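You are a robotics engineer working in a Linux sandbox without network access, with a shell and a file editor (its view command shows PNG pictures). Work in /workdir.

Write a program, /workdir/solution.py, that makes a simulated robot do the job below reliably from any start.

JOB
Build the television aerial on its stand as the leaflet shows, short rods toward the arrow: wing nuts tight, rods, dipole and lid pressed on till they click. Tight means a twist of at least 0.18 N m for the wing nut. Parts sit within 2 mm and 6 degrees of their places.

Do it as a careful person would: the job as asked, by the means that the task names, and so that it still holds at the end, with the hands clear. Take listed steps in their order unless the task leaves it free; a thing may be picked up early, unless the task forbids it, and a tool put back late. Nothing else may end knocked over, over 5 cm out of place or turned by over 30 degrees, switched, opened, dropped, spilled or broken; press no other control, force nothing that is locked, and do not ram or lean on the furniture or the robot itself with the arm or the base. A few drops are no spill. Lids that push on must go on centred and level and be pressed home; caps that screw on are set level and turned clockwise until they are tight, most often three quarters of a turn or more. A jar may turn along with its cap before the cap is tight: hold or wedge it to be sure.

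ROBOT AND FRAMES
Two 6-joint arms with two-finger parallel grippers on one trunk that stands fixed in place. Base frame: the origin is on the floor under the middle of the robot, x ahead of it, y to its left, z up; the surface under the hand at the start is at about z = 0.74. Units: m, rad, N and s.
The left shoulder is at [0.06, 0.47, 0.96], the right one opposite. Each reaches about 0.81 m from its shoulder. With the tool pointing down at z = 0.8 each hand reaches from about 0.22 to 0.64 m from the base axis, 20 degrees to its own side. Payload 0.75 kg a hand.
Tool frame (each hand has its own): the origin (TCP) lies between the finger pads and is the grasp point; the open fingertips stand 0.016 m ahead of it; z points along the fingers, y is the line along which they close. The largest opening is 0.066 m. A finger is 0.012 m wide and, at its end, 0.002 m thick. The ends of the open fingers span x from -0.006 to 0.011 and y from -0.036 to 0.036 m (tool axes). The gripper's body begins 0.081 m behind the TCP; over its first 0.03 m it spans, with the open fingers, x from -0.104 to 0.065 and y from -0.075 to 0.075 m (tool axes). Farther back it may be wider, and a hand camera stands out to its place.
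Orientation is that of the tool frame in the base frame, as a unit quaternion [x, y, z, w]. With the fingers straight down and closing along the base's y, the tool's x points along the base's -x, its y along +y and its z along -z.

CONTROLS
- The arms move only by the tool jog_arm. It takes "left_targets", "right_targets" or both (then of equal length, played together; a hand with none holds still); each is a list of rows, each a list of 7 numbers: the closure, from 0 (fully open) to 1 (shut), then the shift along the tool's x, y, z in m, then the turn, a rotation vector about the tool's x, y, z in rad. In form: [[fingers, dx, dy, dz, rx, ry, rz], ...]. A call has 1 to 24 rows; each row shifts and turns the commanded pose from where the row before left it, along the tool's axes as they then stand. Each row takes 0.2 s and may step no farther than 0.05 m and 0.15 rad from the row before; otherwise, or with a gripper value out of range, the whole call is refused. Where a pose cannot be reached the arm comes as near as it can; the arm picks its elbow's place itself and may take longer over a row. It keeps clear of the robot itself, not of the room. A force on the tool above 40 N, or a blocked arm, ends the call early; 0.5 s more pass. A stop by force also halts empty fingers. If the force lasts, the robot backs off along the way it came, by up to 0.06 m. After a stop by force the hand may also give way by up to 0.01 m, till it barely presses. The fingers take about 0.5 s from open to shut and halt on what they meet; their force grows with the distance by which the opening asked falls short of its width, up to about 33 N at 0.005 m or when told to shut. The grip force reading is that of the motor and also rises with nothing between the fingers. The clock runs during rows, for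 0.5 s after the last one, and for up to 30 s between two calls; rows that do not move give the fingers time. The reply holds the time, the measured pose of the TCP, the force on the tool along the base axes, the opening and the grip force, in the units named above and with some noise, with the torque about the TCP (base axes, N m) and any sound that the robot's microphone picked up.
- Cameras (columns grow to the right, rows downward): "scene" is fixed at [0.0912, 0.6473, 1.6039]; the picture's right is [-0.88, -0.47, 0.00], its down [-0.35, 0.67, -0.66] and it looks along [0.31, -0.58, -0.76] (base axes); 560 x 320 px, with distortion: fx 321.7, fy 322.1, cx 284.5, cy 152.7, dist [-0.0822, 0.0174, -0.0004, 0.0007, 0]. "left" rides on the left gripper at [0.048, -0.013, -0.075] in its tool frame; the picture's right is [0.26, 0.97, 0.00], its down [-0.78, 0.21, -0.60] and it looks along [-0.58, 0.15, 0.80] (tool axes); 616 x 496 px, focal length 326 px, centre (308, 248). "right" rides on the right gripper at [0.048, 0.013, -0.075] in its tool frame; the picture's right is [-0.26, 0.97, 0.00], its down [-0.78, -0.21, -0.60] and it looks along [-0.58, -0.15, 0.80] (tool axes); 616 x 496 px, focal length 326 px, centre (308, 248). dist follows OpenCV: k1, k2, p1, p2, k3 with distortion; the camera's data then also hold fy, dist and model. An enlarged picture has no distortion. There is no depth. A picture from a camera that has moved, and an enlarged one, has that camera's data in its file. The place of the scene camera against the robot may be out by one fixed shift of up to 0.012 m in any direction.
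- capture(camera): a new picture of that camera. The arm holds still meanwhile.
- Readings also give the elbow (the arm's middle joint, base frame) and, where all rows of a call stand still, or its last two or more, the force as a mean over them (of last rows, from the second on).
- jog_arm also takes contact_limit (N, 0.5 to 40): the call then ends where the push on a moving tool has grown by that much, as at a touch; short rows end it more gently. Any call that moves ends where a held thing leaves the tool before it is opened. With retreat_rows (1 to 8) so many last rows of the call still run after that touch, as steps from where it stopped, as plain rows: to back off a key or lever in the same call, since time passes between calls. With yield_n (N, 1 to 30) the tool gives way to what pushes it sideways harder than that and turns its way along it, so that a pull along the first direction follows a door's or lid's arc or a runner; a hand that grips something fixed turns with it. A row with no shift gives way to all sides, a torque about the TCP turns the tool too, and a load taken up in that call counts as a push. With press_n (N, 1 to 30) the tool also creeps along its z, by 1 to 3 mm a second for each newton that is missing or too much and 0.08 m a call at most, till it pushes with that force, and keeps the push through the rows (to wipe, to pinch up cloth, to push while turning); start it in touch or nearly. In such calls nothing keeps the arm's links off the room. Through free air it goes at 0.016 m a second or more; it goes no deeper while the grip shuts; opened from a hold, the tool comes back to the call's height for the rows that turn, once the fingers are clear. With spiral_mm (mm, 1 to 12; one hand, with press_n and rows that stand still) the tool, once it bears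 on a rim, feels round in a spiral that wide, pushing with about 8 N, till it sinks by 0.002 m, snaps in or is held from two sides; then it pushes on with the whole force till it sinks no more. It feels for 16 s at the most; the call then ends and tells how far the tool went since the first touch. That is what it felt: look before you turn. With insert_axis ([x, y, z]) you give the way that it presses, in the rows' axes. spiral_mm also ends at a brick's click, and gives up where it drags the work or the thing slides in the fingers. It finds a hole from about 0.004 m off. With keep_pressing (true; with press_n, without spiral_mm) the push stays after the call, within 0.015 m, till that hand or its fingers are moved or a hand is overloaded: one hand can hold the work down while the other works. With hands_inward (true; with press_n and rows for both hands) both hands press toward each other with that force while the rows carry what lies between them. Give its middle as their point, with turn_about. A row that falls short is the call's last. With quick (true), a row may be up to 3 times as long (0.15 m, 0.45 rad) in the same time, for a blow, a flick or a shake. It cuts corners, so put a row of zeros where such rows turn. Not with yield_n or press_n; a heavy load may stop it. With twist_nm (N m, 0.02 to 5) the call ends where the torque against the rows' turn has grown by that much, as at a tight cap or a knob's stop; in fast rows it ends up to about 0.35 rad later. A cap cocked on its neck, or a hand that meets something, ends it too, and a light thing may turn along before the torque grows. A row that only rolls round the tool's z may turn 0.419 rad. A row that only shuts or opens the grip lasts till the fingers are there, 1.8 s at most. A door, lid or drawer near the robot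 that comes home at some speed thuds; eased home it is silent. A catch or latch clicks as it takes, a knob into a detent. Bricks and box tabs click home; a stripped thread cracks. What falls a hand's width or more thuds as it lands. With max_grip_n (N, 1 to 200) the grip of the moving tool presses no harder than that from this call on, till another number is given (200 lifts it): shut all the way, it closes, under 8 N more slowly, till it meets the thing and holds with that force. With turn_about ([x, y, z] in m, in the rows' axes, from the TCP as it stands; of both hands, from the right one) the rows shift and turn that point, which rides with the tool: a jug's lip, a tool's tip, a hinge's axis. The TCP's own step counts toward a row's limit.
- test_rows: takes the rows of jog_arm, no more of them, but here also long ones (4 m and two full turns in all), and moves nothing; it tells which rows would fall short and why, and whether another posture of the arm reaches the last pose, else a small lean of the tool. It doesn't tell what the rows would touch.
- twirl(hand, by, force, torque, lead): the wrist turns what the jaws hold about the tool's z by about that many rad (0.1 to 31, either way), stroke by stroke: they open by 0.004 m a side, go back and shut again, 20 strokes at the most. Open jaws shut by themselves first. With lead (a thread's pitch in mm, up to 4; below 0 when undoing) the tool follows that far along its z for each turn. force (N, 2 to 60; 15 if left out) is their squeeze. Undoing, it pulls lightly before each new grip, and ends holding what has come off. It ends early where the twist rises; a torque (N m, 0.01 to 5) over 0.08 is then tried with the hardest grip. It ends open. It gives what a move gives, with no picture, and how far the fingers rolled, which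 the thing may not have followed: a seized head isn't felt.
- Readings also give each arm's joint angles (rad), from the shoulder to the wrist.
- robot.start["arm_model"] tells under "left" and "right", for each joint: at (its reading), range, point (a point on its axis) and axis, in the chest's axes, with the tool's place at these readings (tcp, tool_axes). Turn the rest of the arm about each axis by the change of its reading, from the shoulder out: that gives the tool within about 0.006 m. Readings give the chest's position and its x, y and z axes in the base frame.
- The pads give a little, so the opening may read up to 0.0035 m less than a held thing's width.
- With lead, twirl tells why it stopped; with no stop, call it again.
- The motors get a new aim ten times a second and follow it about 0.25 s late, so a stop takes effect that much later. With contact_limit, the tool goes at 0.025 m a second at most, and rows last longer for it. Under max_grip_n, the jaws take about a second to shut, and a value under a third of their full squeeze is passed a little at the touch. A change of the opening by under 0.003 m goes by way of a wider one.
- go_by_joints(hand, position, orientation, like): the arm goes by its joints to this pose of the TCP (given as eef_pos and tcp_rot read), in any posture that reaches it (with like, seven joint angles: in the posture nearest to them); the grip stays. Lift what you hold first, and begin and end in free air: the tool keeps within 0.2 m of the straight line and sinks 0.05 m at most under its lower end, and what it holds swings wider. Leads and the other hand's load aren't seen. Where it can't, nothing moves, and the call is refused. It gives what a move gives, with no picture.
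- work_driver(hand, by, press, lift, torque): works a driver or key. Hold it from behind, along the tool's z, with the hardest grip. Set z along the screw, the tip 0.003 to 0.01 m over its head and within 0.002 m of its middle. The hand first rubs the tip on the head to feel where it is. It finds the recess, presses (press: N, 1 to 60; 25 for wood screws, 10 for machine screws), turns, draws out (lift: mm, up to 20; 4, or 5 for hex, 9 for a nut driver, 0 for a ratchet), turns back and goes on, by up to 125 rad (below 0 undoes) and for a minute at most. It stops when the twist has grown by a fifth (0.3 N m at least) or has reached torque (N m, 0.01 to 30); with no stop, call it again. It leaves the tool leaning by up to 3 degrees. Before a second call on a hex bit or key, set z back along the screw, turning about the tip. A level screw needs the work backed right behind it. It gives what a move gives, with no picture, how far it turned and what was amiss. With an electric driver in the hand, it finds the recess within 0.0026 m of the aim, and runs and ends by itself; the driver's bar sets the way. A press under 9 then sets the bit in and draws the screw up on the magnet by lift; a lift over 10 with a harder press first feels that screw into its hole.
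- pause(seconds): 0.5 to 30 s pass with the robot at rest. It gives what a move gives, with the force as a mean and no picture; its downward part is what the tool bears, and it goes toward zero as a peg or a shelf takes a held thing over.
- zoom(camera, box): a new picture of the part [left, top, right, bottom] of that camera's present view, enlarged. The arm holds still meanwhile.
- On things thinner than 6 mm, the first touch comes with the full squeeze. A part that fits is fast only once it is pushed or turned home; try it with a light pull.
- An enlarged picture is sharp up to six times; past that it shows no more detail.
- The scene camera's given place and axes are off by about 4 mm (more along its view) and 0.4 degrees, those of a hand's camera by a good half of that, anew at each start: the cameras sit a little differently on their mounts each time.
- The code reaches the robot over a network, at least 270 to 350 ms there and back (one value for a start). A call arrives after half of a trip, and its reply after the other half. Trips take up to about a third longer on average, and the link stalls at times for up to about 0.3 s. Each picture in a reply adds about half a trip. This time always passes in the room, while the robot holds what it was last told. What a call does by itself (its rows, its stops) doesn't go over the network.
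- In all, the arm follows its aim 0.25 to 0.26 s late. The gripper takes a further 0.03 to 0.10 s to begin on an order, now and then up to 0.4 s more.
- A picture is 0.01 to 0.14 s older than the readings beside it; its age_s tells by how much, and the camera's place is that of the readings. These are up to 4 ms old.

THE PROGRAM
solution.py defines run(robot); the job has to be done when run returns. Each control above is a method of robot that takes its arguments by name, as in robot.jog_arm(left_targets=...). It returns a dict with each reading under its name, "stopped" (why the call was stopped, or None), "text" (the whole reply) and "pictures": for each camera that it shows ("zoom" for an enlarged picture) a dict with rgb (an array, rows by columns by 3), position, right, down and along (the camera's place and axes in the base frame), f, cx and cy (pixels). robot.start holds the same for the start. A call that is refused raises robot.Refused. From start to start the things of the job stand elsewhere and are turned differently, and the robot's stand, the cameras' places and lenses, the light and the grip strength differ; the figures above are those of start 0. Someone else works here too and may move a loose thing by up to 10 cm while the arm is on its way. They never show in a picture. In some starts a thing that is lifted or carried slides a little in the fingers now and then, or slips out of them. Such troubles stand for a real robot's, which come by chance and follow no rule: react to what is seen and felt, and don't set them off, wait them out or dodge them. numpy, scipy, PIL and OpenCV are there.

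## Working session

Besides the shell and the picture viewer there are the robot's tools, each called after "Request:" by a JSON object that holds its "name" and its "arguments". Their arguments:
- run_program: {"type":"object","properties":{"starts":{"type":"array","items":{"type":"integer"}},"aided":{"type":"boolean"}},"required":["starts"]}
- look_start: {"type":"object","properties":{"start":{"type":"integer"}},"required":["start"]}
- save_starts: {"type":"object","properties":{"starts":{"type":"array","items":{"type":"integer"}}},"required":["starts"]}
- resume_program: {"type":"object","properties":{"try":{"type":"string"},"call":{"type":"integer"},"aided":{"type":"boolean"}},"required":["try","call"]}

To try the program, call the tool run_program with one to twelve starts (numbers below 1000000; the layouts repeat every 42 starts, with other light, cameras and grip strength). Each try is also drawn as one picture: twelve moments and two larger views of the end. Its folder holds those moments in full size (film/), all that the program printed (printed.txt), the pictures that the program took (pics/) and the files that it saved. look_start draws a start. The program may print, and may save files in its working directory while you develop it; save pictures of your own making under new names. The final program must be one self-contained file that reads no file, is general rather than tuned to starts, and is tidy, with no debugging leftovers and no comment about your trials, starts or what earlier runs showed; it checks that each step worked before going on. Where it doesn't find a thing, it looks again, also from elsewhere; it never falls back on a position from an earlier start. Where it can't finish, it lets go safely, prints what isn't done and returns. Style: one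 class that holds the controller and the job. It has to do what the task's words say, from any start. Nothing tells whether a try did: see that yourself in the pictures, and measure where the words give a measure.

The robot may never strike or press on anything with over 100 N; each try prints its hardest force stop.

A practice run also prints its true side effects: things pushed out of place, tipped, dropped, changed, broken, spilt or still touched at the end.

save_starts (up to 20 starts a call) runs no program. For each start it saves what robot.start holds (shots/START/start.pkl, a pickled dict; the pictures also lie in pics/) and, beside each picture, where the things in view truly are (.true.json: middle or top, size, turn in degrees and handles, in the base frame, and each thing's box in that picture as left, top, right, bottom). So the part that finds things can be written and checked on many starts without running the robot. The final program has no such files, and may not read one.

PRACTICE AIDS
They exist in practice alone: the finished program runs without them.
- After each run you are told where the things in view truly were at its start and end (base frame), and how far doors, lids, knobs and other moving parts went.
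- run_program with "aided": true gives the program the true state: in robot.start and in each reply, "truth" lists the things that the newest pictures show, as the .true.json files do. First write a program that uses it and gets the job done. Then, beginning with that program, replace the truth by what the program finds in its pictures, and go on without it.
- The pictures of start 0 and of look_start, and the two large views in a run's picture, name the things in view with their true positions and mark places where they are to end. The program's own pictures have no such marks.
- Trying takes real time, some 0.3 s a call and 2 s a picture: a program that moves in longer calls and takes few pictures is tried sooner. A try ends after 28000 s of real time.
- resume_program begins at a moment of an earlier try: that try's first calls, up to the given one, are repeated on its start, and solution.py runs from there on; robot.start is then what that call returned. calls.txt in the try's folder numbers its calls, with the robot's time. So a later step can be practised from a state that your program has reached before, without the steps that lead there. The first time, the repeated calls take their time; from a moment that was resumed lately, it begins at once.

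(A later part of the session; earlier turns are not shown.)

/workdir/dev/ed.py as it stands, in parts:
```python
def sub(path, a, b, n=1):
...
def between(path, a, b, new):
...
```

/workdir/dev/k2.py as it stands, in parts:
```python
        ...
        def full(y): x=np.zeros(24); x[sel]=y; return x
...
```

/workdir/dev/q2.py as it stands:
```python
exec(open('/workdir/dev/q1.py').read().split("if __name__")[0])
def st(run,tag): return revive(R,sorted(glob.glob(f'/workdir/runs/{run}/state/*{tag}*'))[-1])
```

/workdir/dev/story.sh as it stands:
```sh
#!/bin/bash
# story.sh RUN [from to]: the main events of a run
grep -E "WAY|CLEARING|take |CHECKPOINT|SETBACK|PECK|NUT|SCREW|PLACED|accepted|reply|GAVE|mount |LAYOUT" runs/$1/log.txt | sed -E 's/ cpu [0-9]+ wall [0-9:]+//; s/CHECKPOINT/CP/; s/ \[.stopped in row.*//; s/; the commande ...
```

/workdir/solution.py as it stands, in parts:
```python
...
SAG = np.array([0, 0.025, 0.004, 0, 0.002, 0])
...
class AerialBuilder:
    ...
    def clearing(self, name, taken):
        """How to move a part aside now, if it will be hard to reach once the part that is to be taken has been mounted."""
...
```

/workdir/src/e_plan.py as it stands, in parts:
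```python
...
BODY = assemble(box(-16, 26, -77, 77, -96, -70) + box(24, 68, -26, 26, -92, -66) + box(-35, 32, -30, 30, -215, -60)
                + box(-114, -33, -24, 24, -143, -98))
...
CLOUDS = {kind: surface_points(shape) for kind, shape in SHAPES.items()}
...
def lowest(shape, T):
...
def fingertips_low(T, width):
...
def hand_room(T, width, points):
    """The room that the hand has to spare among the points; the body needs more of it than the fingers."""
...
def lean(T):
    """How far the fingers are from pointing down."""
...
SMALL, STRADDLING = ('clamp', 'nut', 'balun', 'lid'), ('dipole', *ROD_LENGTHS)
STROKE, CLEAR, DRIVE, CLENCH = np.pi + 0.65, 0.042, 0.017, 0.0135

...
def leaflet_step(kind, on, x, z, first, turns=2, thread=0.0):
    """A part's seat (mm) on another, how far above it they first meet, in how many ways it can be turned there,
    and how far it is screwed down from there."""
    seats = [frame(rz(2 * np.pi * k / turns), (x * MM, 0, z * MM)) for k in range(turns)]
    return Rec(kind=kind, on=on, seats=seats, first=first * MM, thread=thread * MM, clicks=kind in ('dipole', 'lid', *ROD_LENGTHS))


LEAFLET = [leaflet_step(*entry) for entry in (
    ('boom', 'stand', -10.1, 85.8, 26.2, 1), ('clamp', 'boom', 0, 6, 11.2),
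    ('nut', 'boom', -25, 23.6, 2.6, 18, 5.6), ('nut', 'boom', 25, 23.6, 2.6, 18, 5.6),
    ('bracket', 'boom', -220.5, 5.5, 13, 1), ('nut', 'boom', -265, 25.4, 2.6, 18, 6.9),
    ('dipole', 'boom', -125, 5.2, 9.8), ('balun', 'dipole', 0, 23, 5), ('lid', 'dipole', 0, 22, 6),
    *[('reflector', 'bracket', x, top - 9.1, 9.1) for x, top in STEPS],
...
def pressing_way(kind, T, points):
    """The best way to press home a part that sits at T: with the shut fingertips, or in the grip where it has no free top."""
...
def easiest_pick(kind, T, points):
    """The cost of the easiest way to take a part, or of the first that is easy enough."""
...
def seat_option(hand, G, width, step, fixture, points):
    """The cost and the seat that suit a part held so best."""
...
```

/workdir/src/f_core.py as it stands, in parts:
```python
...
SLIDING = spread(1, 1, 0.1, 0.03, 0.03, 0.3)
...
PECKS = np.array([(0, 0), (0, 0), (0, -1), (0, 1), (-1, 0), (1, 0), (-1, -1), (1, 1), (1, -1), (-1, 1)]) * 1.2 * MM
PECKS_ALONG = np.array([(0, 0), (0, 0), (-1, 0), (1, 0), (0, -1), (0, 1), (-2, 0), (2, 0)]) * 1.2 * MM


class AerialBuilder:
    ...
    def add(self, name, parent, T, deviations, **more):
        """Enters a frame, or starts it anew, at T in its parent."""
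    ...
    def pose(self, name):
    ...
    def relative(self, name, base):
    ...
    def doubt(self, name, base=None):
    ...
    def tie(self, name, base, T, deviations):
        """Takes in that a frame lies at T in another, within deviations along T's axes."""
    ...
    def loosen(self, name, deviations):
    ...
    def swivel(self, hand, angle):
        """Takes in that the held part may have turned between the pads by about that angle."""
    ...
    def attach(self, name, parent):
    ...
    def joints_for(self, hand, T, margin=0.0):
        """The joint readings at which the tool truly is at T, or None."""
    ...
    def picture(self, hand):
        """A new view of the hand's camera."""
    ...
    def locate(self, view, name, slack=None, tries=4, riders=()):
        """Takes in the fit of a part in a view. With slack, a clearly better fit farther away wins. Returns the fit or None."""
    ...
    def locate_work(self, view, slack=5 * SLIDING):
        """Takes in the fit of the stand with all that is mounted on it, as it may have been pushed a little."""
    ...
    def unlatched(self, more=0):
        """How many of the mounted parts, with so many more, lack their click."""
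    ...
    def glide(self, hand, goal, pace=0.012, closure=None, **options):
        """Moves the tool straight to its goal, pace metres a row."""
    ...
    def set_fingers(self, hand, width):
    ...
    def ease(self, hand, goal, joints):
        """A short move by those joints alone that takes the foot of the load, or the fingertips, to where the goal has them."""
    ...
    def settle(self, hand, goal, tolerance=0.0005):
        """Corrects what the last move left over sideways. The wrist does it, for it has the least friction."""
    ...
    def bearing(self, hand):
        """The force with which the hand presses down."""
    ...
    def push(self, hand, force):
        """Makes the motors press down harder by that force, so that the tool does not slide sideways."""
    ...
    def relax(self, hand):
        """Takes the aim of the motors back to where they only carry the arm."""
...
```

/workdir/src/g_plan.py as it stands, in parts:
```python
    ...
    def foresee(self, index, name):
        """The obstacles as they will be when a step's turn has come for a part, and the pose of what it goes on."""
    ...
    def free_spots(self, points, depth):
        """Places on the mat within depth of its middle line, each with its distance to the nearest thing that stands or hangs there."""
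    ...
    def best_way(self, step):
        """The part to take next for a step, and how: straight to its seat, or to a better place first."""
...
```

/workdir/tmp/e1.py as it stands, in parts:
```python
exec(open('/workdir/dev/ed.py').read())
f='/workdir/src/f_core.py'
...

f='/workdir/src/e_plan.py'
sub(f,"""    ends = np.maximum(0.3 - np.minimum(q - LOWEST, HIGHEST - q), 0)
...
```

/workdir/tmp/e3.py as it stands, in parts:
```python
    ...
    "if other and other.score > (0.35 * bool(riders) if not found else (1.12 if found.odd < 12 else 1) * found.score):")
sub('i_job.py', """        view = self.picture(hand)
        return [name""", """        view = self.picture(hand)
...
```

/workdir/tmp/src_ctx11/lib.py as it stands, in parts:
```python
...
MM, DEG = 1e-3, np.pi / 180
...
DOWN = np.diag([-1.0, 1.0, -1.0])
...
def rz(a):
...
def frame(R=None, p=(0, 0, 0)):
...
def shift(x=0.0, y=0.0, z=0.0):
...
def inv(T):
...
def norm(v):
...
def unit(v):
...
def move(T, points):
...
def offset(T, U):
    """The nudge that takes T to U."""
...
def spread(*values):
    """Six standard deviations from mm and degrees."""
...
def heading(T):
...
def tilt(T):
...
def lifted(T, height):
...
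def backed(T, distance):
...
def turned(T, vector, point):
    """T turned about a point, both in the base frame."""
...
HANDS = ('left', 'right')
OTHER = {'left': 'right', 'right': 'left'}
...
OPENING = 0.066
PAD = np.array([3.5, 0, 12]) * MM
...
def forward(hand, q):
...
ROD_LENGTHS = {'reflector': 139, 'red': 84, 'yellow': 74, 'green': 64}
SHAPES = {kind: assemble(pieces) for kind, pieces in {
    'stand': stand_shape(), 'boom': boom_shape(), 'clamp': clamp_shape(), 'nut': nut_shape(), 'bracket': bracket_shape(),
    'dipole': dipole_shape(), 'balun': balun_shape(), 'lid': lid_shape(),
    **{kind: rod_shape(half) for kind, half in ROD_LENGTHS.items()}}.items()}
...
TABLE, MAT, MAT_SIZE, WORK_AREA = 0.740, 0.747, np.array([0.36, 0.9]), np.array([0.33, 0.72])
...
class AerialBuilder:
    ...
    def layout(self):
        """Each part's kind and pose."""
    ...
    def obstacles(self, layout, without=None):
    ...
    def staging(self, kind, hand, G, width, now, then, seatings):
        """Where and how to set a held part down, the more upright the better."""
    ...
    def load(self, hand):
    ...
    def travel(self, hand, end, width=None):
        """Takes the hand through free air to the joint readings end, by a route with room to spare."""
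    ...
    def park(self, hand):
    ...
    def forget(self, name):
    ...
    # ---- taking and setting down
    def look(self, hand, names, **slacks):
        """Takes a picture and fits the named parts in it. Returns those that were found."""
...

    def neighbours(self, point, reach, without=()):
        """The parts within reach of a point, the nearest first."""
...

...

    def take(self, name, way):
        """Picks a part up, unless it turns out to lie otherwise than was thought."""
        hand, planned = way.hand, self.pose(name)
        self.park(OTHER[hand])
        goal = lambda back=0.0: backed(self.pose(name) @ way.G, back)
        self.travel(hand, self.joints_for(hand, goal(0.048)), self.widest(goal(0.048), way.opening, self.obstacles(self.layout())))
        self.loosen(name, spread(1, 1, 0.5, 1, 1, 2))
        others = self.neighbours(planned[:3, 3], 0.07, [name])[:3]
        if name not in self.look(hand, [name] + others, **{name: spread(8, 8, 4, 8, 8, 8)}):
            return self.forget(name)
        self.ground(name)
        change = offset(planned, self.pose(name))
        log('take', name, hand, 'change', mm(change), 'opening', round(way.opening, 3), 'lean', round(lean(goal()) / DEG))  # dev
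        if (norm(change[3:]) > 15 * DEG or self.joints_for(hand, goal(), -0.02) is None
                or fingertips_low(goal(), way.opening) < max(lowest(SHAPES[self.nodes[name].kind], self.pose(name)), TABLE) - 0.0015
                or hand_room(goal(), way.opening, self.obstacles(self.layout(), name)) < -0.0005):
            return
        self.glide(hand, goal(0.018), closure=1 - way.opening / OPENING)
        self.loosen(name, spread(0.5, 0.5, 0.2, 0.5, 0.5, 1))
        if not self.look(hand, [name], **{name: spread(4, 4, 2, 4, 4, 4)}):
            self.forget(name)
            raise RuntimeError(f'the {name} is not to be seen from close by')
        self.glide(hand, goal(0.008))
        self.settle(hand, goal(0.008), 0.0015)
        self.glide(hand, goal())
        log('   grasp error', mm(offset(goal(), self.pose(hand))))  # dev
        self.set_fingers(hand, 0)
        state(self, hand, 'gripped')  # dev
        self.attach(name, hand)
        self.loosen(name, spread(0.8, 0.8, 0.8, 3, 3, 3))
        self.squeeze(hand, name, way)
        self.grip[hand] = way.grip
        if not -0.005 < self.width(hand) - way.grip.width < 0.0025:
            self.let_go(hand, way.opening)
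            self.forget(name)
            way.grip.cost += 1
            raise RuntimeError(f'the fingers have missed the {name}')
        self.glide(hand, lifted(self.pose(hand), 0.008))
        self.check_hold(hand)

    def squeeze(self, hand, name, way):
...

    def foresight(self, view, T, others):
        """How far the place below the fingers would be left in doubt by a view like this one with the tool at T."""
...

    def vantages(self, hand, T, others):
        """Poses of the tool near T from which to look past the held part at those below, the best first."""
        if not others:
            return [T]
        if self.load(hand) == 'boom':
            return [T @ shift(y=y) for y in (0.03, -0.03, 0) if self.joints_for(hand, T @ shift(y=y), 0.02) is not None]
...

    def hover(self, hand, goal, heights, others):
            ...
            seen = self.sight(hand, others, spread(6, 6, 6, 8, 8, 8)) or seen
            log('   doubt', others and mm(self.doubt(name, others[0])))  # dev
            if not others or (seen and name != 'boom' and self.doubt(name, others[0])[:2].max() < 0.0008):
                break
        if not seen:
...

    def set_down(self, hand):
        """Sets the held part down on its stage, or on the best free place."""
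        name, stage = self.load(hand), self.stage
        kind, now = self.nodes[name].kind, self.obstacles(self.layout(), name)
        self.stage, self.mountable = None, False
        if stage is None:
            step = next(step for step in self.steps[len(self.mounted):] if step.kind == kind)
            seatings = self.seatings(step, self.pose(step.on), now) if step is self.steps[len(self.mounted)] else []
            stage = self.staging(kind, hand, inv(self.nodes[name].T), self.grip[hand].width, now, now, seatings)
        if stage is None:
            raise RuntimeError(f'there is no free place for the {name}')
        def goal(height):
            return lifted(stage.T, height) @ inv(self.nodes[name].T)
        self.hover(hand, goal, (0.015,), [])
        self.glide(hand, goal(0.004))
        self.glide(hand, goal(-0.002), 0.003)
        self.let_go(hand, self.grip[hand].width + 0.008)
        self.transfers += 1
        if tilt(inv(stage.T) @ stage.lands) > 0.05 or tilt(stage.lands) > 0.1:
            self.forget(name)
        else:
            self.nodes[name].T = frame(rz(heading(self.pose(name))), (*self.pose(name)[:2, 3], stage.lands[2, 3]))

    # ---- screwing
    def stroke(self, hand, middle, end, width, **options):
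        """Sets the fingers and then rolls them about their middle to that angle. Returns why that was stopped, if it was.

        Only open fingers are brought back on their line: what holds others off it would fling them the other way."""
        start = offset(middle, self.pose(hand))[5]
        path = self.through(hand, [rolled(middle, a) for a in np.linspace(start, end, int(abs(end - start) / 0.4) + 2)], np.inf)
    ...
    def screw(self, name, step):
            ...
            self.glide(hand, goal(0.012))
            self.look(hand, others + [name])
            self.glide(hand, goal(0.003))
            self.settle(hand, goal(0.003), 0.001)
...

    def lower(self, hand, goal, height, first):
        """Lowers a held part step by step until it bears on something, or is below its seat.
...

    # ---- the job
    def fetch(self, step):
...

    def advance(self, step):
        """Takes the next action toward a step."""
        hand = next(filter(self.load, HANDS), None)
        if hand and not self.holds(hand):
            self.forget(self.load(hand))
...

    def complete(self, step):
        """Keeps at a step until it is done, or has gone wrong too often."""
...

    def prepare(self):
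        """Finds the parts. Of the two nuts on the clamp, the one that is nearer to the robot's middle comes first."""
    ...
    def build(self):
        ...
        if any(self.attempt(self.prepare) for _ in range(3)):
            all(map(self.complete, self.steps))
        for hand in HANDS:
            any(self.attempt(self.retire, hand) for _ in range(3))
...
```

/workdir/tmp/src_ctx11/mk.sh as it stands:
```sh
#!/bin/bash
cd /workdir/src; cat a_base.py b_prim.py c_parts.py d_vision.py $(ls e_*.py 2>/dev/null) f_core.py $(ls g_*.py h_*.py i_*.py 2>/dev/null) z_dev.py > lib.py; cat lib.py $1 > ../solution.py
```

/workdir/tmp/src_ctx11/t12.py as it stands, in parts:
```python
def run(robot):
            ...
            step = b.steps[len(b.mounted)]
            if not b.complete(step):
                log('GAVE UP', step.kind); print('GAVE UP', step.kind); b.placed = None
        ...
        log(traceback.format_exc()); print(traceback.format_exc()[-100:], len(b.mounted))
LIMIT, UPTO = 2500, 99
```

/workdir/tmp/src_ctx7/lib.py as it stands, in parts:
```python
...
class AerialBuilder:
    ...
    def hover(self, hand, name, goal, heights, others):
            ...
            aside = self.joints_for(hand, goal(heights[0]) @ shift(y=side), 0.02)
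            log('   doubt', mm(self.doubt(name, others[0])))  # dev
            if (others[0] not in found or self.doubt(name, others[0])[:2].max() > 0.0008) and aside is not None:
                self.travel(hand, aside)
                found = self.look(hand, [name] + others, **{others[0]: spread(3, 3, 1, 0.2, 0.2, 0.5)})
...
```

```bash
cd /workdir; cat > tmp/e2.py <<'E'
exec(open('/workdir/dev/ed.py').read())
F='i_job.py'
between(F, "    def look(self, hand, names, **slacks):", "    def neighbours", '''    def look(self, view, names, **slacks):
        """Fits the named parts in a view. Returns those that were found."""
        if set(names) & {'stand', *self.mounted}:
            self.locate_work(view)
        return [name for name in names if self.locate(view, name, slacks.get(name))]

''')
between(F, "    def take(self, name, way):", "    def foresight", '''    def take(self, name, way):
        """Picks a part up, unless it turns out to lie otherwise than was thought."""
        hand, planned, kind = way.hand, self.pose(name), self.nodes[name].kind
        self.park(OTHER[hand])
        goal = lambda back=0.0: backed(self.pose(name) @ way.G, back)
        self.travel(hand, self.joints_for(hand, goal(0.048)), self.widest(goal(0.048), way.opening, self.obstacles(self.layout())))
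        self.loosen(name, spread(1, 1, 0.5, 1, 1, 2))
        others = self.neighbours(planned[:3, 3], 0.07, [name])[:3]
        if name not in self.look(self.picture(hand), [name] + others, **{name: spread(8, 8, 4, 8, 8, 8)}):
            self.refuted.append((kind, planned[:3, 3]))
            return self.forget(name)
        self.ground(name)
        change = offset(planned, self.pose(name))
        log('take', name, hand, 'change', mm(change), 'opening', round(way.opening, 3), 'lean', round(lean(goal()) / DEG), way.groping)  # dev
        if (norm(change[3:]) > 15 * DEG or self.joints_for(hand, goal(), -0.02) is None
                or fingertips_low(goal(), way.opening) < max(lowest(SHAPES[kind], self.pose(name)), TABLE) - 0.0015
                or hand_room(goal(), way.opening, self.obstacles(self.layout(), name)) < -0.0005):
            return
        self.glide(hand, goal(0.018), closure=1 - way.opening / OPENING)
        self.loosen(name, spread(0.5, 0.5, 0.2, 0.5, 0.5, 1))
        if not self.look(self.picture(hand), [name], **{name: spread(4, 4, 2, 4, 4, 4)}):
            self.forget(name)
            raise RuntimeError(f'the {name} is not to be seen from close by')
        self.glide(hand, goal(0.008))
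        self.settle(hand, goal(0.008), 0.0015)
        self.glide(hand, goal())
        log('   grasp error', mm(offset(goal(), self.pose(hand))))  # dev
        if way.groping:
            self.press(hand, 5, lambda: False, 3)
            self.relax(hand)
        self.grasp(hand, name, way)

    def grasp(self, hand, name, way):
        """Shuts the fingers on a part, slowly if they meet it at a slant, lifts it a little and looks how it is held."""
        if way.skew != (0, 0) and not (self.nodes[name].kind == 'nut' and way.grip.fits):
            for width in np.arange(way.opening - 0.008, way.grip.width, -0.005):
                self.set_fingers(hand, width)
        self.set_fingers(hand, 0)
        state(self, hand, 'gripped')  # dev
        self.grip[hand], gripped = way.grip, self.pose(hand)
        self.attach(name, hand)
        self.squeeze(name, way.grip)
        if -0.005 < self.width(hand) - way.grip.width < 0.0025:
            self.glide(hand, lifted(gripped, 0.008))
            self.check_hold(hand)
            if self.find_load(self.picture(hand), spread(4, 4, 4, 6, 6, 6)):
                self.mountable = self.mountable and self.sits_well(hand)
                return
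            self.glide(hand, gripped)
        self.let_go(hand, way.opening)
        self.forget(name)
        way.grip.cost += 1
        raise RuntimeError(f'the fingers have missed the {name}')

    def squeeze(self, name, grip):
        """Takes in that the jaws have turned and centred the part. They do not turn a nut about its round hub."""
        node, hub = self.nodes[name], self.nodes[name].kind == 'nut' and grip.width == HUB
        line = unit(np.array([0, 1, 0]) - node.T[:3, 2] * node.T[1, 2]) if hub else node.T[:3, :3] @ grip.G[:3, 1]
        node.T = turned(node.T, np.cross(line, [0, 1, 0]), PAD)
        node.T[1, 3] -= move(node.T @ grip.G, PAD)[1]
        self.loosen(name, spread(0.8, 0.8, 0.8, 3, 3, 12 if hub else 3))

    def sits_well(self, hand):
        """Whether the held part lies between the fingers about as its grip has it."""
        grip, G = self.grip[hand], inv(self.nodes[self.load(hand)].T)
        deeper = fingertips_low(grip.G, grip.width) - fingertips_low(G, grip.width)
        log('   in hand', round(math.acos(min(G[2, :3] @ grip.G[2, :3], 1)) / DEG), 'deeper', round(deeper * 1e3, 1))  # dev
        return G[2, :3] @ grip.G[2, :3] > math.cos(20 * DEG) and -0.006 < deeper < grip.spare

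    def let_go(self, hand, width, parent=None):
        """Opens the fingers that far and draws them back."""
        name = self.load(hand)
        self.relax(hand)
        self.attach(name, parent)
        self.loosen(name, spread(1, 1, 1.5, 2, 2, 2))
        self.set_fingers(hand, min(width, OPENING))
        self.glide(hand, backed(self.pose(hand), 0.04))

    def check_hold(self, hand):
        if not self.holds(hand):
            raise RuntimeError(f'the {self.load(hand)} has slipped out')

    def find_load(self, view, slack):
        """Fits the held part in a view, though it may have slid or turned between the pads. True if it was found."""
        for angle, reach in ((2, slack), (20, spread(10, 10, 10, 12, 12, 12))):
            self.swivel(view.hand, angle * DEG)
            if self.locate(view, self.load(view.hand), reach):
                return True
        return False

    def sight(self, hand, others, slack):
        """Takes a picture of the held part and of the parts it goes on. Returns the view if it shows the first of those."""
        view = self.picture(hand)
        if self.load(hand) and not self.find_load(view, slack):
            self.mountable = False
            raise RuntimeError(f'the {self.load(hand)} is not to be seen in the fingers')
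        return view if others[0] in self.look(view, others) else None

''')
sub(F, '''        if not others:
            return [T]
''', '')
sub(F, '''            log('   doubt', others and mm(self.doubt(name, others[0])))  # dev
            if not others or (seen and name != 'boom' and self.doubt(name, others[0])[:2].max() < 0.0008):
''', '''            log('   doubt', mm(self.doubt(name, others[0])))  # dev
            if seen and name != 'boom' and self.doubt(name, others[0])[:2].max() < 0.0008:
''')
between(F, "    def set_down(self, hand):", "    # ---- screwing", '''    def set_down(self, hand):
        """Sets the held part down on its stage, or on the best free place. Unless it surely stands there, it has to be found anew."""
        name, stage, width, step = self.load(hand), self.stage, self.grip[hand].width, self.step()
        kind, now = self.nodes[name].kind, self.obstacles(self.layout(), name)
        stands = stage is not None and tilt(inv(stage.T) @ stage.lands) < 0.05 and tilt(stage.lands) < 0.1
        self.stage, self.mountable = None, False
        if stage is None:
            seatings = self.seatings(step, self.pose(step.on), now) if step.kind == kind else []
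            stage = self.staging(kind, hand, inv(self.nodes[name].T), width, now, now, seatings)
        if stage is None:
            raise RuntimeError(f'there is no free place for the {name}')
        goal = lambda height: lifted(stage.T, height) @ inv(self.nodes[name].T)
        self.travel(hand, self.joints_for(hand, goal(0.015)))
        self.check_hold(hand)
        seen = self.find_load(self.picture(hand), spread(6, 6, 6, 8, 8, 8))
        log('SET DOWN', name, seen, stands, brief(stage.T), 'lean', round(lean(goal(0)) / DEG))  # dev
        if self.joints_for(hand, goal(0), -0.02) is None or lowest(BODY, goal(0)) < MAT + 0.002 or hand_room(goal(0), width, now) < -0.002:
            raise RuntimeError(f'the {name} has turned in the fingers')
        gap = max(MAT - 0.001 - fingertips_low(goal(0), width), 0 if seen else 0.008)
        self.glide(hand, goal(gap + 0.004))
        self.glide(hand, goal(gap - 0.002), 0.003)
        self.let_go(hand, width + 0.008)
        self.transfers += 1
        if stands and not gap:
            self.nodes[name].T = frame(rz(heading(self.pose(name))), (*self.pose(name)[:2, 3], stage.lands[2, 3]))
        else:
            self.forget(name)

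''')
sub(F, "            self.look(hand, others + [name])\n", "            self.look(self.picture(hand), others + [name])\n")
between(F, "    def lower(self, hand, goal, height, first):", "    # ---- the job", '''    def lower(self, hand, goal, height, step):
        """Lowers a held part bit by bit until it bears on something, clicks or is as low as it may go.

        Near a touch the shoulder does it: whether that sticks or slips, the part stays on its line. Once the part
        is guided by what it goes on, it is not steered any more."""
        stalls, free = 0, True
        while stalls < 3 and height() > step.floor:
            before = height()
            free = free and not stalls and before > step.first - 0.001
            target = lambda z: goal(z) if free else lifted(self.pose(hand), z - before)
            if 0.005 < before < step.first - 0.006:
                self.glide(hand, target(max(before - 0.009, 0.002)))
            else:
                self.ease(hand, target(min(before - 0.003, max(step.first - 0.002, before - 0.005))), [1, 3, 4, 5])
            state(self, hand, f'lower {mm(offset(goal(0) @ self.nodes[self.load(hand)].T, self.pose(self.load(hand))))}')  # dev
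            stalls = stalls + 1 if before - height() < 0.001 else 0
            if self.bearing(hand) > 7 or self.clicked:
                return

    def press(self, hand, limit, done, count=9):
        """Presses down harder and harder, up to a limit, until it is done."""
        for _ in range(count):
            if done() or self.bearing(hand) > limit:
                return
            self.push(hand, 4)
            state(self, hand, 'push')  # dev

    def entered(self, step, height, drop):
        """Whether a part is in its place, by its height over the seat and by how much lower it has got than when it was blocked."""
        if self.clicked or step.kind in STRADDLING:
            return self.clicked
        return (step.first < 0.007 and drop > 0.0023) or (not step.thread and height < min(0.6 * step.first, 0.0055))

    def insert(self, hand, step, seat, others):
        """Brings a part that hovers over its seat down on it. Where it is blocked, it tries the places round about.

        A nut drops so little that it is first set beside the hole, to feel how high the stud is."""
        name, tip = self.load(hand), self.tip(hand)
        place = lambda: offset(self.pose(step.on) @ seat, self.pose(name))
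        height = lambda: place()[2]
        beside = [0.005 * (inv(self.pose(step.on) @ seat) @ self.pose(hand))[:2, 1]] if step.thread else []
        pecks, middle, self.clicked = [], np.zeros(2), False
        for aside in beside + list(PECKS_ALONG if step.kind in STRADDLING else PECKS):
            goal = lambda z: self.pose(step.on) @ seat @ shift(*(middle + aside), z) @ inv(self.nodes[name].T)
            self.settle(hand, goal(step.first + 0.005), 0.001 if beside and not pecks else 0.0005)
            self.lower(hand, goal, height, step)
            if step.kind in STRADDLING and height() < step.first - 0.003:
                self.press(hand, step.force, lambda: self.clicked or height() < step.floor)
            pecks.append(Rec(level=move(forward(hand, self.q[hand]), tip)[2], at=place()[:2]))
            drop = max(peck.level for peck in pecks) - pecks[-1].level
            log('PECK', name, (middle + aside) * 1e3, mm(place()), self.clicked, round(drop * 1e3, 1)); show_truth(self, hand, step.kind, above=0.8)  # dev
            if self.entered(step, height(), drop):
                return
            deepest = min(pecks[len(beside):] or pecks, key=lambda peck: peck.level)
            if step.first < 0.007 and pecks[-1].level - deepest.level > 0.0023:
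                middle = deepest.at
            if step.kind not in ('balun', 'lid', *STRADDLING) and drop < 0.0005 and abs(height() - step.first) < 0.005:
                D = self.relative(name, step.on)[0]
                self.tie(name, step.on, lifted(D, step.first - height()), spread(1e3, 1e3, 0.5 if step.thread else 1.5, 1e3, 1e3, 1e3))
            self.rise(hand, step, seat, others)
        raise RuntimeError(f'the {name} does not go on')

    def rise(self, hand, step, seat, others):
        """Lifts a part that was blocked off its place, and looks at both again."""
        name = self.load(hand)
        self.relax(hand)
        self.glide(hand, lifted(self.pose(hand), step.first + 0.008 - min(offset(self.pose(step.on) @ seat, self.pose(name))[2], step.first)))
        self.check_hold(hand)
        self.glide(hand, self.pose(step.on) @ seat @ shift(z=step.first + 0.006) @ inv(self.nodes[name].T))
        self.loosen('stand', SLIDING / 2)
        self.loosen(name, spread(0.3, 0.3, 0.3, 1, 1, 0.5))
        self.swivel(hand, 4 * DEG)
        self.sight(hand, others, spread(3, 3, 3, 5, 5, 5))
        if not self.sits_well(hand):
            raise RuntimeError(f'the {name} has shifted in the fingers')

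    def mount(self, hand, step):
        """Puts the held part on its seat and lets go of it."""
        name, width = self.load(hand), self.grip[hand].width
        others, points = self.fixture(step, (self.pose(step.on) @ step.seats[0])[:3, 3]), self.obstacles(self.layout(), name)
        cost, seat = seat_option(hand, inv(self.nodes[name].T), width, step, self.pose(step.on), points)
        log('mount', name, hand, 'cost', round(cost, 1), others)  # dev
        if cost == np.inf:
            cost, seat = seat_option(hand, self.grip[hand].G, width, step, self.pose(step.on), points)
        goal = lambda height: lifted(self.pose(step.on) @ seat, height) @ inv(self.nodes[name].T)
        self.loosen('stand', SLIDING)
        self.hover(hand, goal, step.first + np.array([0.025, 0.007]), others)
        log('   doubt', mm(self.doubt(name, step.on)), 'lean', round(lean(self.pose(hand)) / DEG), 'room', hand_room(goal(0), width, self.obstacles(self.layout(), name)), 'in hand', mm(offset(inv(self.grip[hand].G), self.nodes[name].T)))  # dev
        self.checkpoint('hover ' + name)  # dev
        self.mountable = False
        if (not self.sits_well(hand) or self.joints_for(hand, goal(0), -0.02) is None
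                or hand_room(goal(0), width, self.obstacles(self.layout(), name)) < -0.004):
            raise RuntimeError(f'the {name} sits badly in the fingers')
        self.insert(hand, step, seat, others)
        self.placed, self.nodes[name].seat = Rec(name=name, hand=hand), seat
        rooms = {gap: hand_room(self.pose(hand), width + gap, self.obstacles(self.layout(), name)) for gap in (0.018, 0.013, 0.008)}
        self.let_go(hand, width + next(gap for gap in rooms if rooms[gap] > min(rooms[0.008] - 0.0005, 0.003)), step.on)
        self.set_fingers(hand, self.widest(self.pose(hand), self.width(hand), self.obstacles(self.layout())))
        self.checkpoint('set ' + name)  # dev

    def fast(self):
        """Whether the part that was last put on has clicked, and none has popped off."""
        return self.clicked and self.unlatched(1) <= 0

    def seated(self, name, step, hand):
        """Looks whether a part sits on its seat: with the hand that is over it, if there is one, and if need be from other sides."""
        seat, views = self.nodes[name].seat, [self.picture(hand)] if hand else []
        place = (self.pose(step.on) @ seat)[:3, 3]
        for k in range(3):
            if len(views) <= k:
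                self.look_down(views, place, 0.18)
            self.add(name, step.on, seat, spread(1, 1, 2, 2, 2, 2))
            self.loosen('stand', 2 * SLIDING)
            found = any(name in self.look(view, self.fixture(step, place) + [name], **{name: spread(4, 4, 6, 6, 6, 6)}) for view in views[k:])
            off = offset(seat, self.nodes[name].T)
            log('PLACED', name, found, mm(off), self.clicked, self.unlatched(1)); show_truth(self, hand, step.kind, above=0.8)  # dev
            if step.clicks and self.fast():
                return True
            if found:
                return norm(off[:2]) < (0.0022 if step.clicks else 0.003) and off[2] < 0.005 + 0.002 * step.clicks and norm(off[3:]) < 6 * DEG
        self.forget(name)
        return False

    def press_home(self, name, step):
        """Presses on a part that sits on its seat until it clicks."""
        way = pressing_way(step.kind, self.pose(name), self.obstacles(self.layout(), name))
        log('PRESS HOME', name, way and (way.hand, round(way.cost, 1)))  # dev
        if way:
            hand, goal = way.hand, lambda back=0.0: backed(self.pose(name) @ way.G, back)
            self.park(OTHER[hand])
            self.travel(hand, self.joints_for(hand, goal(0.035)), self.widest(goal(0.035), way.opening, self.obstacles(self.layout())))
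            self.look(self.picture(hand), self.fixture(step, self.pose(name)[:3, 3]) + [name])
            self.set_fingers(hand, way.opening)
            self.glide(hand, goal(0.008))
            self.settle(hand, goal(0.008), 0.001)
            self.glide(hand, goal())
            self.set_fingers(hand, 0)
            self.press(hand, step.force, self.fast, 12)
            self.relax(hand)
            self.set_fingers(hand, way.opening)
            self.glide(hand, backed(self.pose(hand), 0.04))

    def secure(self, step):
        """Finishes the step whose part was let go on its seat, or notes that the part has come off."""
        name = self.placed.name
        done = self.screw(name, step) if step.thread else self.seated(name, step, self.placed.hand)
        if done and step.clicks and not self.fast():
            self.placed.hand = None
            self.press_home(name, step)
            done = self.clicked
        self.placed = None
        if not done:
            self.attach(name, None)
            raise RuntimeError(f'the {name} has not stayed on its seat')
        if not step.thread:
            self.tie(name, step.on, self.nodes[name].seat, spread(0.4, 0.4, 0.4, 0.7, 0.7, 0.7))
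        self.mounted.append(name)
        self.latched += min(self.unlatched(), 0)
        self.checkpoint('done ' + name)  # dev

    def refasten(self):
        """After a pop, takes up again the step of the next part that may have made it."""
        self.suspects = [name for name in self.suspects if name in self.mounted and self.steps[self.mounted.index(name)].clicks]
        log('REFASTEN', self.suspects, self.unlatched())  # dev
        if self.suspects:
            index = self.mounted.index(self.suspects.pop(0))
            self.placed, self.clicked = Rec(name=self.mounted.pop(index), hand=None), True
            self.steps.insert(len(self.mounted), self.steps.pop(index))
        else:
            self.latched += self.unlatched()

''')
sub(F, '''    def advance(self, step):
        """Takes the next action toward a step."""
        hand = next(filter(self.load, HANDS), None)
''', '''    def advance(self):
        """Takes the next action toward the step whose turn it is."""
        step, hand = self.step(), next(filter(self.load, HANDS), None)
''')
between(F, "    def complete(self, step):", "    def prepare", '''    def complete(self):
        """Keeps at the next step until it is done and no click is missing, or it has gone wrong too often."""
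        count, setbacks, self.transfers = len(self.mounted), 0, 0
        for _ in range(90):
            if setbacks > PATIENCE or (len(self.mounted) > count and self.unlatched() <= 0):
                break
            setbacks += not self.attempt(self.refasten if len(self.mounted) > count else self.advance)
        return len(self.mounted) > count

''')
sub(F, "            all(map(self.complete, self.steps))\n", "            all(self.complete() for _ in LEAFLET)\n")
sub('f_core.py', "PECKS_ALONG = np.array([(0, 0), (0, 0), (-1, 0), (1, 0), (0, -1), (0, 1), (-2, 0), (2, 0)]) * 1.2 * MM\n", "PECKS_ALONG = np.array([(0, 0), (0, 0), (-1, 0), (1, 0), (0, -1), (0, 1), (-2, 0), (2, 0)]) * 1.2 * MM\nPATIENCE = 10\n")
sub('e_plan.py', '''    return Rec(kind=kind, on=on, seats=seats, first=first * MM, thread=thread * MM, clicks=kind in ('dipole', 'lid', *ROD_LENGTHS))''',
'''    floor, force = (-2, 11) if kind in ROD_LENGTHS else (3.5 if kind == 'lid' else -5, 24)
    return Rec(kind=kind, on=on, seats=seats, first=first * MM, thread=thread * MM, floor=floor * MM, force=force, clicks=kind in ('lid', *STRADDLING))''')
sub('e_plan.py', '''    and how far it is screwed down from there."""''', '''    and how far it is screwed down from there. The held part goes no lower than floor, and is pressed with force at most."""''')
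sub('e_plan.py', "STROKE, CLEAR, DRIVE, CLENCH = np.pi + 0.65, 0.042, 0.017, 0.0135", "STROKE, CLEAR, DRIVE, CLENCH, HUB = np.pi + 0.65, 0.042, 0.017, 0.0135, 14.5 * MM")
sub('t12.py', "if not b.complete(step):", "if not b.complete():")
sub('t12.py', "LIMIT, UPTO = 2500, 99", "LIMIT, UPTO, PATIENCE = 3100, 99, 5")
E
python3 tmp/e2.py && ./src/mk.sh t12.py && python3 -m pyflakes solution.py | head; grep -n "self.look(" src/*.py | grep -v lib.py | cut -c1-170; cat dev/q1.py | head -30
```

```text
src/i_job.py:29:        if name not in self.look(self.picture(hand), [name] + others, **{name: spread(8, 8, 4, 8, 8, 8)}):
src/i_job.py:41:        if not self.look(self.picture(hand), [name], **{name: spread(4, 4, 2, 4, 4, 4)}):
src/i_job.py:117:        return view if others[0] in self.look(view, others) else None
src/i_job.py:269:            self.look(self.picture(hand), others + [name])
src/i_job.py:398:            found = any(name in self.look(view, self.fixture(step, place) + [name], **{name: spread(4, 4, 6, 6, 6, 6)}) for view in views[k:])
src/i_job.py:416:            self.look(self.picture(hand), self.fixture(step, self.pose(name)[:3, 3]) + [name])
import sys, os, glob, re as _re
os.chdir('/workdir/tmp')
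exec(open('/workdir/src/lib.py').read())
from PIL import Image
lines=[]
def log(*a): lines.append(' '.join(map(str,a)))
class R: Refused=Exception; start=None
def pics(run):
    caps=[int(l.split()[0]) for l in open(run+'/trace.txt') if l.split()[1]=='capture']
    files=[f for f in sorted(glob.glob(run+'/pics/*.png'), key=lambda f:int(os.path.basename(f).split('_')[0])) if not os.path.basename(f).startswith('000_')]
    return dict(zip(caps,files))
def load(f):
    d=json.load(open(f[:-4]+'.json')); d={k:np.array(v) if isinstance(v,list) else v for k,v in d.items()}; d['rgb']=np.array(Image.open(f).convert('RGB')); return d
if __name__=='__main__':
  for run in sys.argv[1:]:
    run='/workdir/runs/'+run; P=pics(run); states=sorted(glob.glob(run+'/state/*set nut*'))
    for l in open(run+'/log.txt'):
        m=_re.match(r'\[(\d+)\] NUT (nut \d) (\S+) (\S+)',l)
        if not m: continue
        n=int(m[1]); st=[s for s in states if int(os.path.basename(s)[:4])<=n][-1]
        b=revive(R,st); f=P[n]; hand=f.split('_')[-1][:-4]; pic=load(f); name=m[2]; step=b.steps[len(b.mounted)]
        b.robot=Rec(start=b.robot.start, capture=lambda camera: dict(pictures={camera:pic}, text=''))
        b.reply=dict(b.reply); b.reply[hand+'_gripper_width']=CLEAR
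        q=[l for l in open(run+'/trace.txt') if l.startswith(f'{n-1} ')][0]; q=np.delete(eval(_re.findall(r'\[[^\]]*\]',q)[1]),2)
        b.note_joints(hand,q); b.loosen('stand',3*SLIDING); lines.clear(); Spy.count=n
        others=b.fixture(step,(b.pose(step.on)@step.seats[0])[:3,3]); t=time.time()
        view=b.sight(hand,others,None); k=len(lines)
        h=view and b.find_nut(view,name,step)
        print(run[-8:],n,name,'old',m[3],m[4],'new',h and round(h*1e3,1),f'{time.time()-t:.1f}s',' | '.join(_re.sub(r' share.*','',x).strip() for x in lines[:k]+lines[-1:]).replace('score ','').replace('odd ',''))
python3.13: No module named pyflakes
```

```bash
cd /workdir; cat > dev/lint.py <<'E'
import ast, sys, builtins, symtable, re
f=sys.argv[1] if len(sys.argv)>1 else '/workdir/solution.py'
s=open(f).read(); t=symtable.symtable(s,f,'exec')
top={x.get_name() for x in t.get_symbols() if x.is_assigned() or x.is_imported() or x.is_namespace()}
used=set()
def walk(tb):
    for x in tb.get_symbols():
        if x.is_global() and x.is_referenced():
            used.add(x.get_name())
            if x.get_name() not in top and not hasattr(builtins,x.get_name()): print('undefined',x.get_name(),'in',tb.get_name())
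        if tb.get_type()=='function' and x.is_local() and not x.is_referenced() and not x.get_name().startswith(('_','.')) and not any(x.get_name() in [y.get_name() for y in c.get_symbols() if y.is_free()] for c in tb.get_children()): print('unused local',x.get_name(),'in',tb.get_name())
    for c in tb.get_children(): walk(c)
walk(t)
print('unused globals',sorted(n for n in top-used if len(re.findall(r'\b'+n+r'\b',s))<2))
tree=ast.parse(s); cls=[n for n in tree.body if isinstance(n,ast.ClassDef) and n.name=='AerialBuilder'][0]
meth={n.name:n for n in cls.body if isinstance(n,ast.FunctionDef)}
names=[n.name for n in cls.body if isinstance(n,ast.FunctionDef)]; print('double',[n for n in set(names) if names.count(n)>1])
st={n.attr for n in ast.walk(cls) if isinstance(n,ast.Attribute) and isinstance(n.value,ast.Name) and n.value.id=='self' and isinstance(n.ctx,ast.Store)}
ld={n.attr for n in ast.walk(cls) if isinstance(n,ast.Attribute) and isinstance(n.value,ast.Name) and n.value.id=='self' and isinstance(n.ctx,ast.Load)}
print('unknown attrs',ld-st-set(meth),'clash',st&set(meth),'unused',(st|set(meth))-ld)
funcs={n.name:n for n in tree.body if isinstance(n,ast.FunctionDef)}
for n in ast.walk(tree):
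    if isinstance(n,ast.Call) and not any(isinstance(a,ast.Starred) for a in n.args):
        d,k=(meth.get(n.func.attr),1) if isinstance(n.func,ast.Attribute) and isinstance(n.func.value,ast.Name) and n.func.value.id=='self' else (funcs.get(n.func.id),0) if isinstance(n.func,ast.Name) else (None,0)
        if d and not d.args.vararg:
            mx=len(d.args.args)-k; mn=mx-len(d.args.defaults); given=len(n.args)+sum(kw.arg in [a.arg for a in d.args.args] for kw in n.keywords)
            if not mn<=given<=mx: print('args',d.name,n.lineno,given,mn,mx)
E
python3 dev/lint.py
cat >> dev/q2.py <<'E'
_st=st
def st(run,tag):
    b=_st(run,tag)
    for k,v in dict(lead=dict.fromkeys(HANDS,(-SAG,np.zeros(6))),refuted=[],suspects=[],latched=0).items():
        if not hasattr(b,k): setattr(b,k,v)
    b.steps=[Rec(**{**vars(next(l for l in LEAFLET if l.kind==s.kind)),**vars(s)}) for s in b.steps]
    return b
E
cat > tmp/c1.py <<'E'
exec(open('/workdir/dev/q2.py').read())
b=st('036_start7','done nut 3'); print(b.mounted, b.step().kind)
t=time.time(); w=b.clearing('reflector 3','dipole'); print('clearing',w and (w.hand,round(w.cost,1),brief(w.stage.T)),round(time.time()-t,1))
b=st('036_start17','done green'); print(b.mounted)
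for n,s in zip(b.mounted,b.steps):
    if s.clicks:
        t=time.time(); w=pressing_way(s.kind,b.pose(n),b.obstacles(b.layout(),n)); print(n,w and (w.hand,round(w.cost,1),round(lean(b.pose(n)@w.G)/DEG)),round(time.time()-t,1))
E
python3 tmp/c1.py
```

```text
unused local places in gravity_load
unused local centre in ring
unused local radius in ring
unused local w in ring
unused local rim in ring
unused local vague in tube
unused local zero in tube
unused local normal in outline
unused local w in outline
unused local length in legs
unused local height in legs
unused local half in rod_shape
unused local wing in nut_shape
unused local s in nut_shape
unused local s in finger_shape
unused local apart in finger_shape
unused local image in slopes
unused local low in overlapping
unused local high in overlapping
unused local uv in crossings
unused local x in crossings
unused local y in crossings
unused local size in resting
unused local bearing in righting
unused local x in leaflet_step
unused local z in leaflet_step
unused local T in pressing_way
unused local points in pressing_way
unused local width in seat_option
unused local points in seat_option
unused local near in turning_way
unused local camera in bearings
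unused local free in bearings
unused local x0 in bearings
unused local y0 in bearings
unused local x1 in bearings
unused local y1 in bearings
unused local place in guesses
unused local quarters in guesses
unused local eye in view_of
unused local without in blockers
unused local eye in blockers
unused local kind in loose
unused local without in obstacles
unused local gone in obstacles
unused local used in foresee
unused local self in seatings
unused local step in seatings
unused local fixture in seatings
unused local points in seatings
unused local spots in stage_for
unused local seat in best_way
unused local width in clearance
unused local only in spots
unused local self in missing
unused local views in explain
unused local self in lacking
unused local slacks in look
unused local point in neighbours
unused local without in neighbours
unused local self in widest
unused local eye in foresight
unused local hand in show_truth
unused local k in run
unused globals ['from_truth', 'json', 'sys']
double []
unknown attrs {'checkpoint', 'dump_views', 'trace_fit'} clash set() unused {'build', '__init__'}
['boom', 'clamp', 'nut 2', 'nut 1', 'bracket', 'nut 3'] dipole
clearing None 1.6
['boom', 'clamp', 'nut 2', 'nut 3', 'bracket', 'nut 1', 'dipole', 'balun', 'lid', 'reflector 3', 'reflector 1', 'reflector 2', 'red 2', 'red 1', 'yellow 2', 'yellow 1', 'green 2', 'green 1']
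dipole ('left', np.float64(0.6), 8) 0.5
lid ('left', np.float64(0.0), 1) 0.4
reflector 3 ('left', np.float64(0.3), 1) 0.3
reflector 1 ('left', np.float64(0.2), 1) 0.3
reflector 2 ('left', np.float64(0.0), 1) 0.4
red 2 ('left', np.float64(0.0), 0) 0.5
red 1 ('left', np.float64(0.2), 14) 0.3
yellow 2 ('right', np.float64(0.7), 30) 0.3
yellow 1 ('right', np.float64(0.2), 15) 0.2
green 2 ('right', np.float64(0.1), 0) 0.2
green 1 ('right', np.float64(0.0), 1) 0.2
```

```bash
cd /workdir; sed -i "/unused local/d" dev/lint.py; cat > tmp/c1.py <<'E'
exec(open('/workdir/dev/q2.py').read())
b=st('036_start7','done nut 3'); name,taken='reflector 3','dipole'
step, layout = b.step(), b.layout()
kind, T = layout[name]; print(brief(T), brief(b.pose('stand')), brief(b.pose('boom')))
after = {**layout, taken: (step.kind, layout[step.on][1] @ step.seats[0])}
print('now',easiest_pick(kind,T,b.obstacles(layout,name)),'later',easiest_pick(kind,T,b.obstacles(after,name)))
for tag in ('survey','done boom','done clamp','done bracket','done dipole','done lid','done reflector 1'):
    try: c=st('036_start7',tag)
    except Exception as e: print(tag,e); continue
    L=c.layout()
    if name in L: print(tag,brief(L[name][1]),easiest_pick(kind,L[name][1],c.obstacles(L,name)))
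E
python3 tmp/c1.py; bash dev/story.sh 036_start7 | grep -E "CLEAR|WAY|SETBACK|GAVE" | cut -c1-110 | head -50
```

```text
[593.9 218.8 746.5] yaw -173.2 up [ 0.1 -0.5] [504.1  86.1 747.6] yaw -91.1 up [-0.4 -0.2] [504.1  95.4 833.5] yaw -91.1 up [-0.3 -0.1]
now 6.139027572804039 later 6.482424249082362
survey [594.4 216.6 746.3] yaw -173.3 up [ 0.2 -0.4] 1.3121920672159555
done boom [594.9 216.4 746.4] yaw -173.3 up [ 0.1 -0.4] 5.468271477013905
done clamp [595.3 216.5 746.4] yaw -173.3 up [ 0.1 -0.4] 5.370041744268898
done bracket [595.  217.3 746.3] yaw -173.3 up [ 0.1 -0.4] 6.1653835033116
done dipole list index out of range
done lid list index out of range
done reflector 1 [593.7 219.5 746.8] yaw -173.1 up [ 0.1 -0.5] inf
[34] WAY boom left 0.7 direct (0, 0)
[121] WAY clamp left 0.7 direct (0, 0)
[211] WAY nut 2 left 0.7 direct (0, 0)
[291] WAY nut 1 left 0.2 direct (0, 0)
[471] WAY bracket left 0.1 direct (0, 0)
[503] WAY nut 3 left 8.9 staged (0, 8)
[514] SETBACK RuntimeError('the fingers have missed the nut 3') 
[527] WAY nut 3 left 9.0 staged (0, 8)
[551] WAY nut 3 left 0.0 direct (0, 0)
[626] WAY dipole left 3.6 direct (0, 0)
[678] SETBACK RuntimeError('the dipole has not stayed on its seat') 
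[678] WAY dipole left 0.6 direct (0, 0)
[689] SETBACK RuntimeError('the hand was stopped on its way') 
[697] WAY dipole left 10.4 staged (0, 0)
[709] SETBACK RuntimeError('the fingers have missed the dipole') 
[784] WAY dipole left 10.7 staged (0, 0)
[786] SETBACK RuntimeError('there is no way to take the dipole') 
[786] GAVE UP dipole
[800] WAY reflector 2 left 2.5 direct (0, 0)
[831] WAY reflector 1 left 3.4 direct (0, 0)
[865] SETBACK RuntimeError('there is no way to take the reflector 3') 
[878] SETBACK RuntimeError('there is no way to take the reflector 3') 
[923] WAY reflector 3 left 6.4 direct (0, 0)
[928] SETBACK RuntimeError('there is no way to take the reflector 3') 
[969] SETBACK RuntimeError('there is no way to take the reflector 3') 
[969] GAVE UP reflector
[976] WAY red 1 right 3.6 staged (0, 0)
[993] WAY red 1 left 0.1 direct (0, 0)
[1029] WAY red 2 right 7.3 direct (0, 0)
[1066] WAY yellow 2 right 2.5 direct (0, 0)
[1093] WAY yellow 1 right 0.6 direct (0, 0)
[1123] SETBACK RuntimeError('the yellow 1 has not stayed on its seat') 
[1123] WAY yellow 1 right 0.7 direct (0, 0)
[1156] WAY green 1 right 0.1 direct (0, 0)
[1197] WAY green 2 right 0.0 direct (0, 0)
```

```bash
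cd /workdir; cat > tmp/c1.py <<'E'
exec(open('/workdir/dev/q2.py').read())
for tag,taken in (('survey','boom'),('done reflector 2','reflector 1')):
    b=st('036_start7',tag); name='reflector 3'
    step, layout = b.step(), b.layout()
    kind, T = layout[name]
    after = {**layout, taken: (step.kind, layout[step.on][1] @ step.seats[0])}
    print(tag,step.kind,'now',easiest_pick(kind,T,b.obstacles(layout,name)),'later',easiest_pick(kind,T,b.obstacles(after,name)))
    t=time.time(); w=b.clearing(name,taken); print('clearing',w and (w.hand,round(w.cost,1),brief(w.stage.T)),round(time.time()-t,1))
    if tag!='survey':
        t=time.time(); n,w=b.best_way(step); print(n,w and (w.hand,round(w.cost,1),w.stage),round(time.time()-t,1))
E
python3 tmp/c1.py
```

```text
survey boom now 1.3121920672159555 later 4.969691431062266
clearing None 11.8
done reflector 2 reflector now inf later inf
clearing None 1.5
reflector 1 ('left', np.float64(3.9), None) 0.5
```

```bash
cd /workdir; cat > tmp/c1.py <<'E'
exec(open('/workdir/dev/q2.py').read())
def draw(b,pts,extra=[],f='/workdir/tmp/a.png'):
    im=np.full((700,1500,3),255,np.uint8)
    P=lambda p:(int(750-p[1]*1000),int(850-p[0]*1000))
    c=move(b.pose('mat'),np.array([(x,y,0) for x,y in ((-.18,-.45),(.18,-.45),(.18,.45),(-.18,.45))]))
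    cv2.polylines(im,[np.array([P(p) for p in c])],True,(255,0,0))
    for p in pts: cv2.circle(im,P(p),1,(0,0,0) if p[2]<0.8 else (0,160,0))
    for p in extra: cv2.circle(im,P(p),2,(0,0,255))
    cv2.imwrite(f,im)
b=st('036_start7','survey'); name='reflector 3'; layout=b.layout(); kind,T=layout[name]
now=b.obstacles(layout,name); index = max(k for k, s in enumerate(b.steps) if s.kind == kind)
then, fixture = b.foresee(index, name)
spots,clear=b.free_spots(np.vstack([now,then]),0.15)
draw(b,np.vstack([now,then,move(T,CLOUDS[kind])]),spots)
print(len(b.seatings(b.steps[index], fixture, then)))
E
python3 tmp/c1.py
```

```text
86
```

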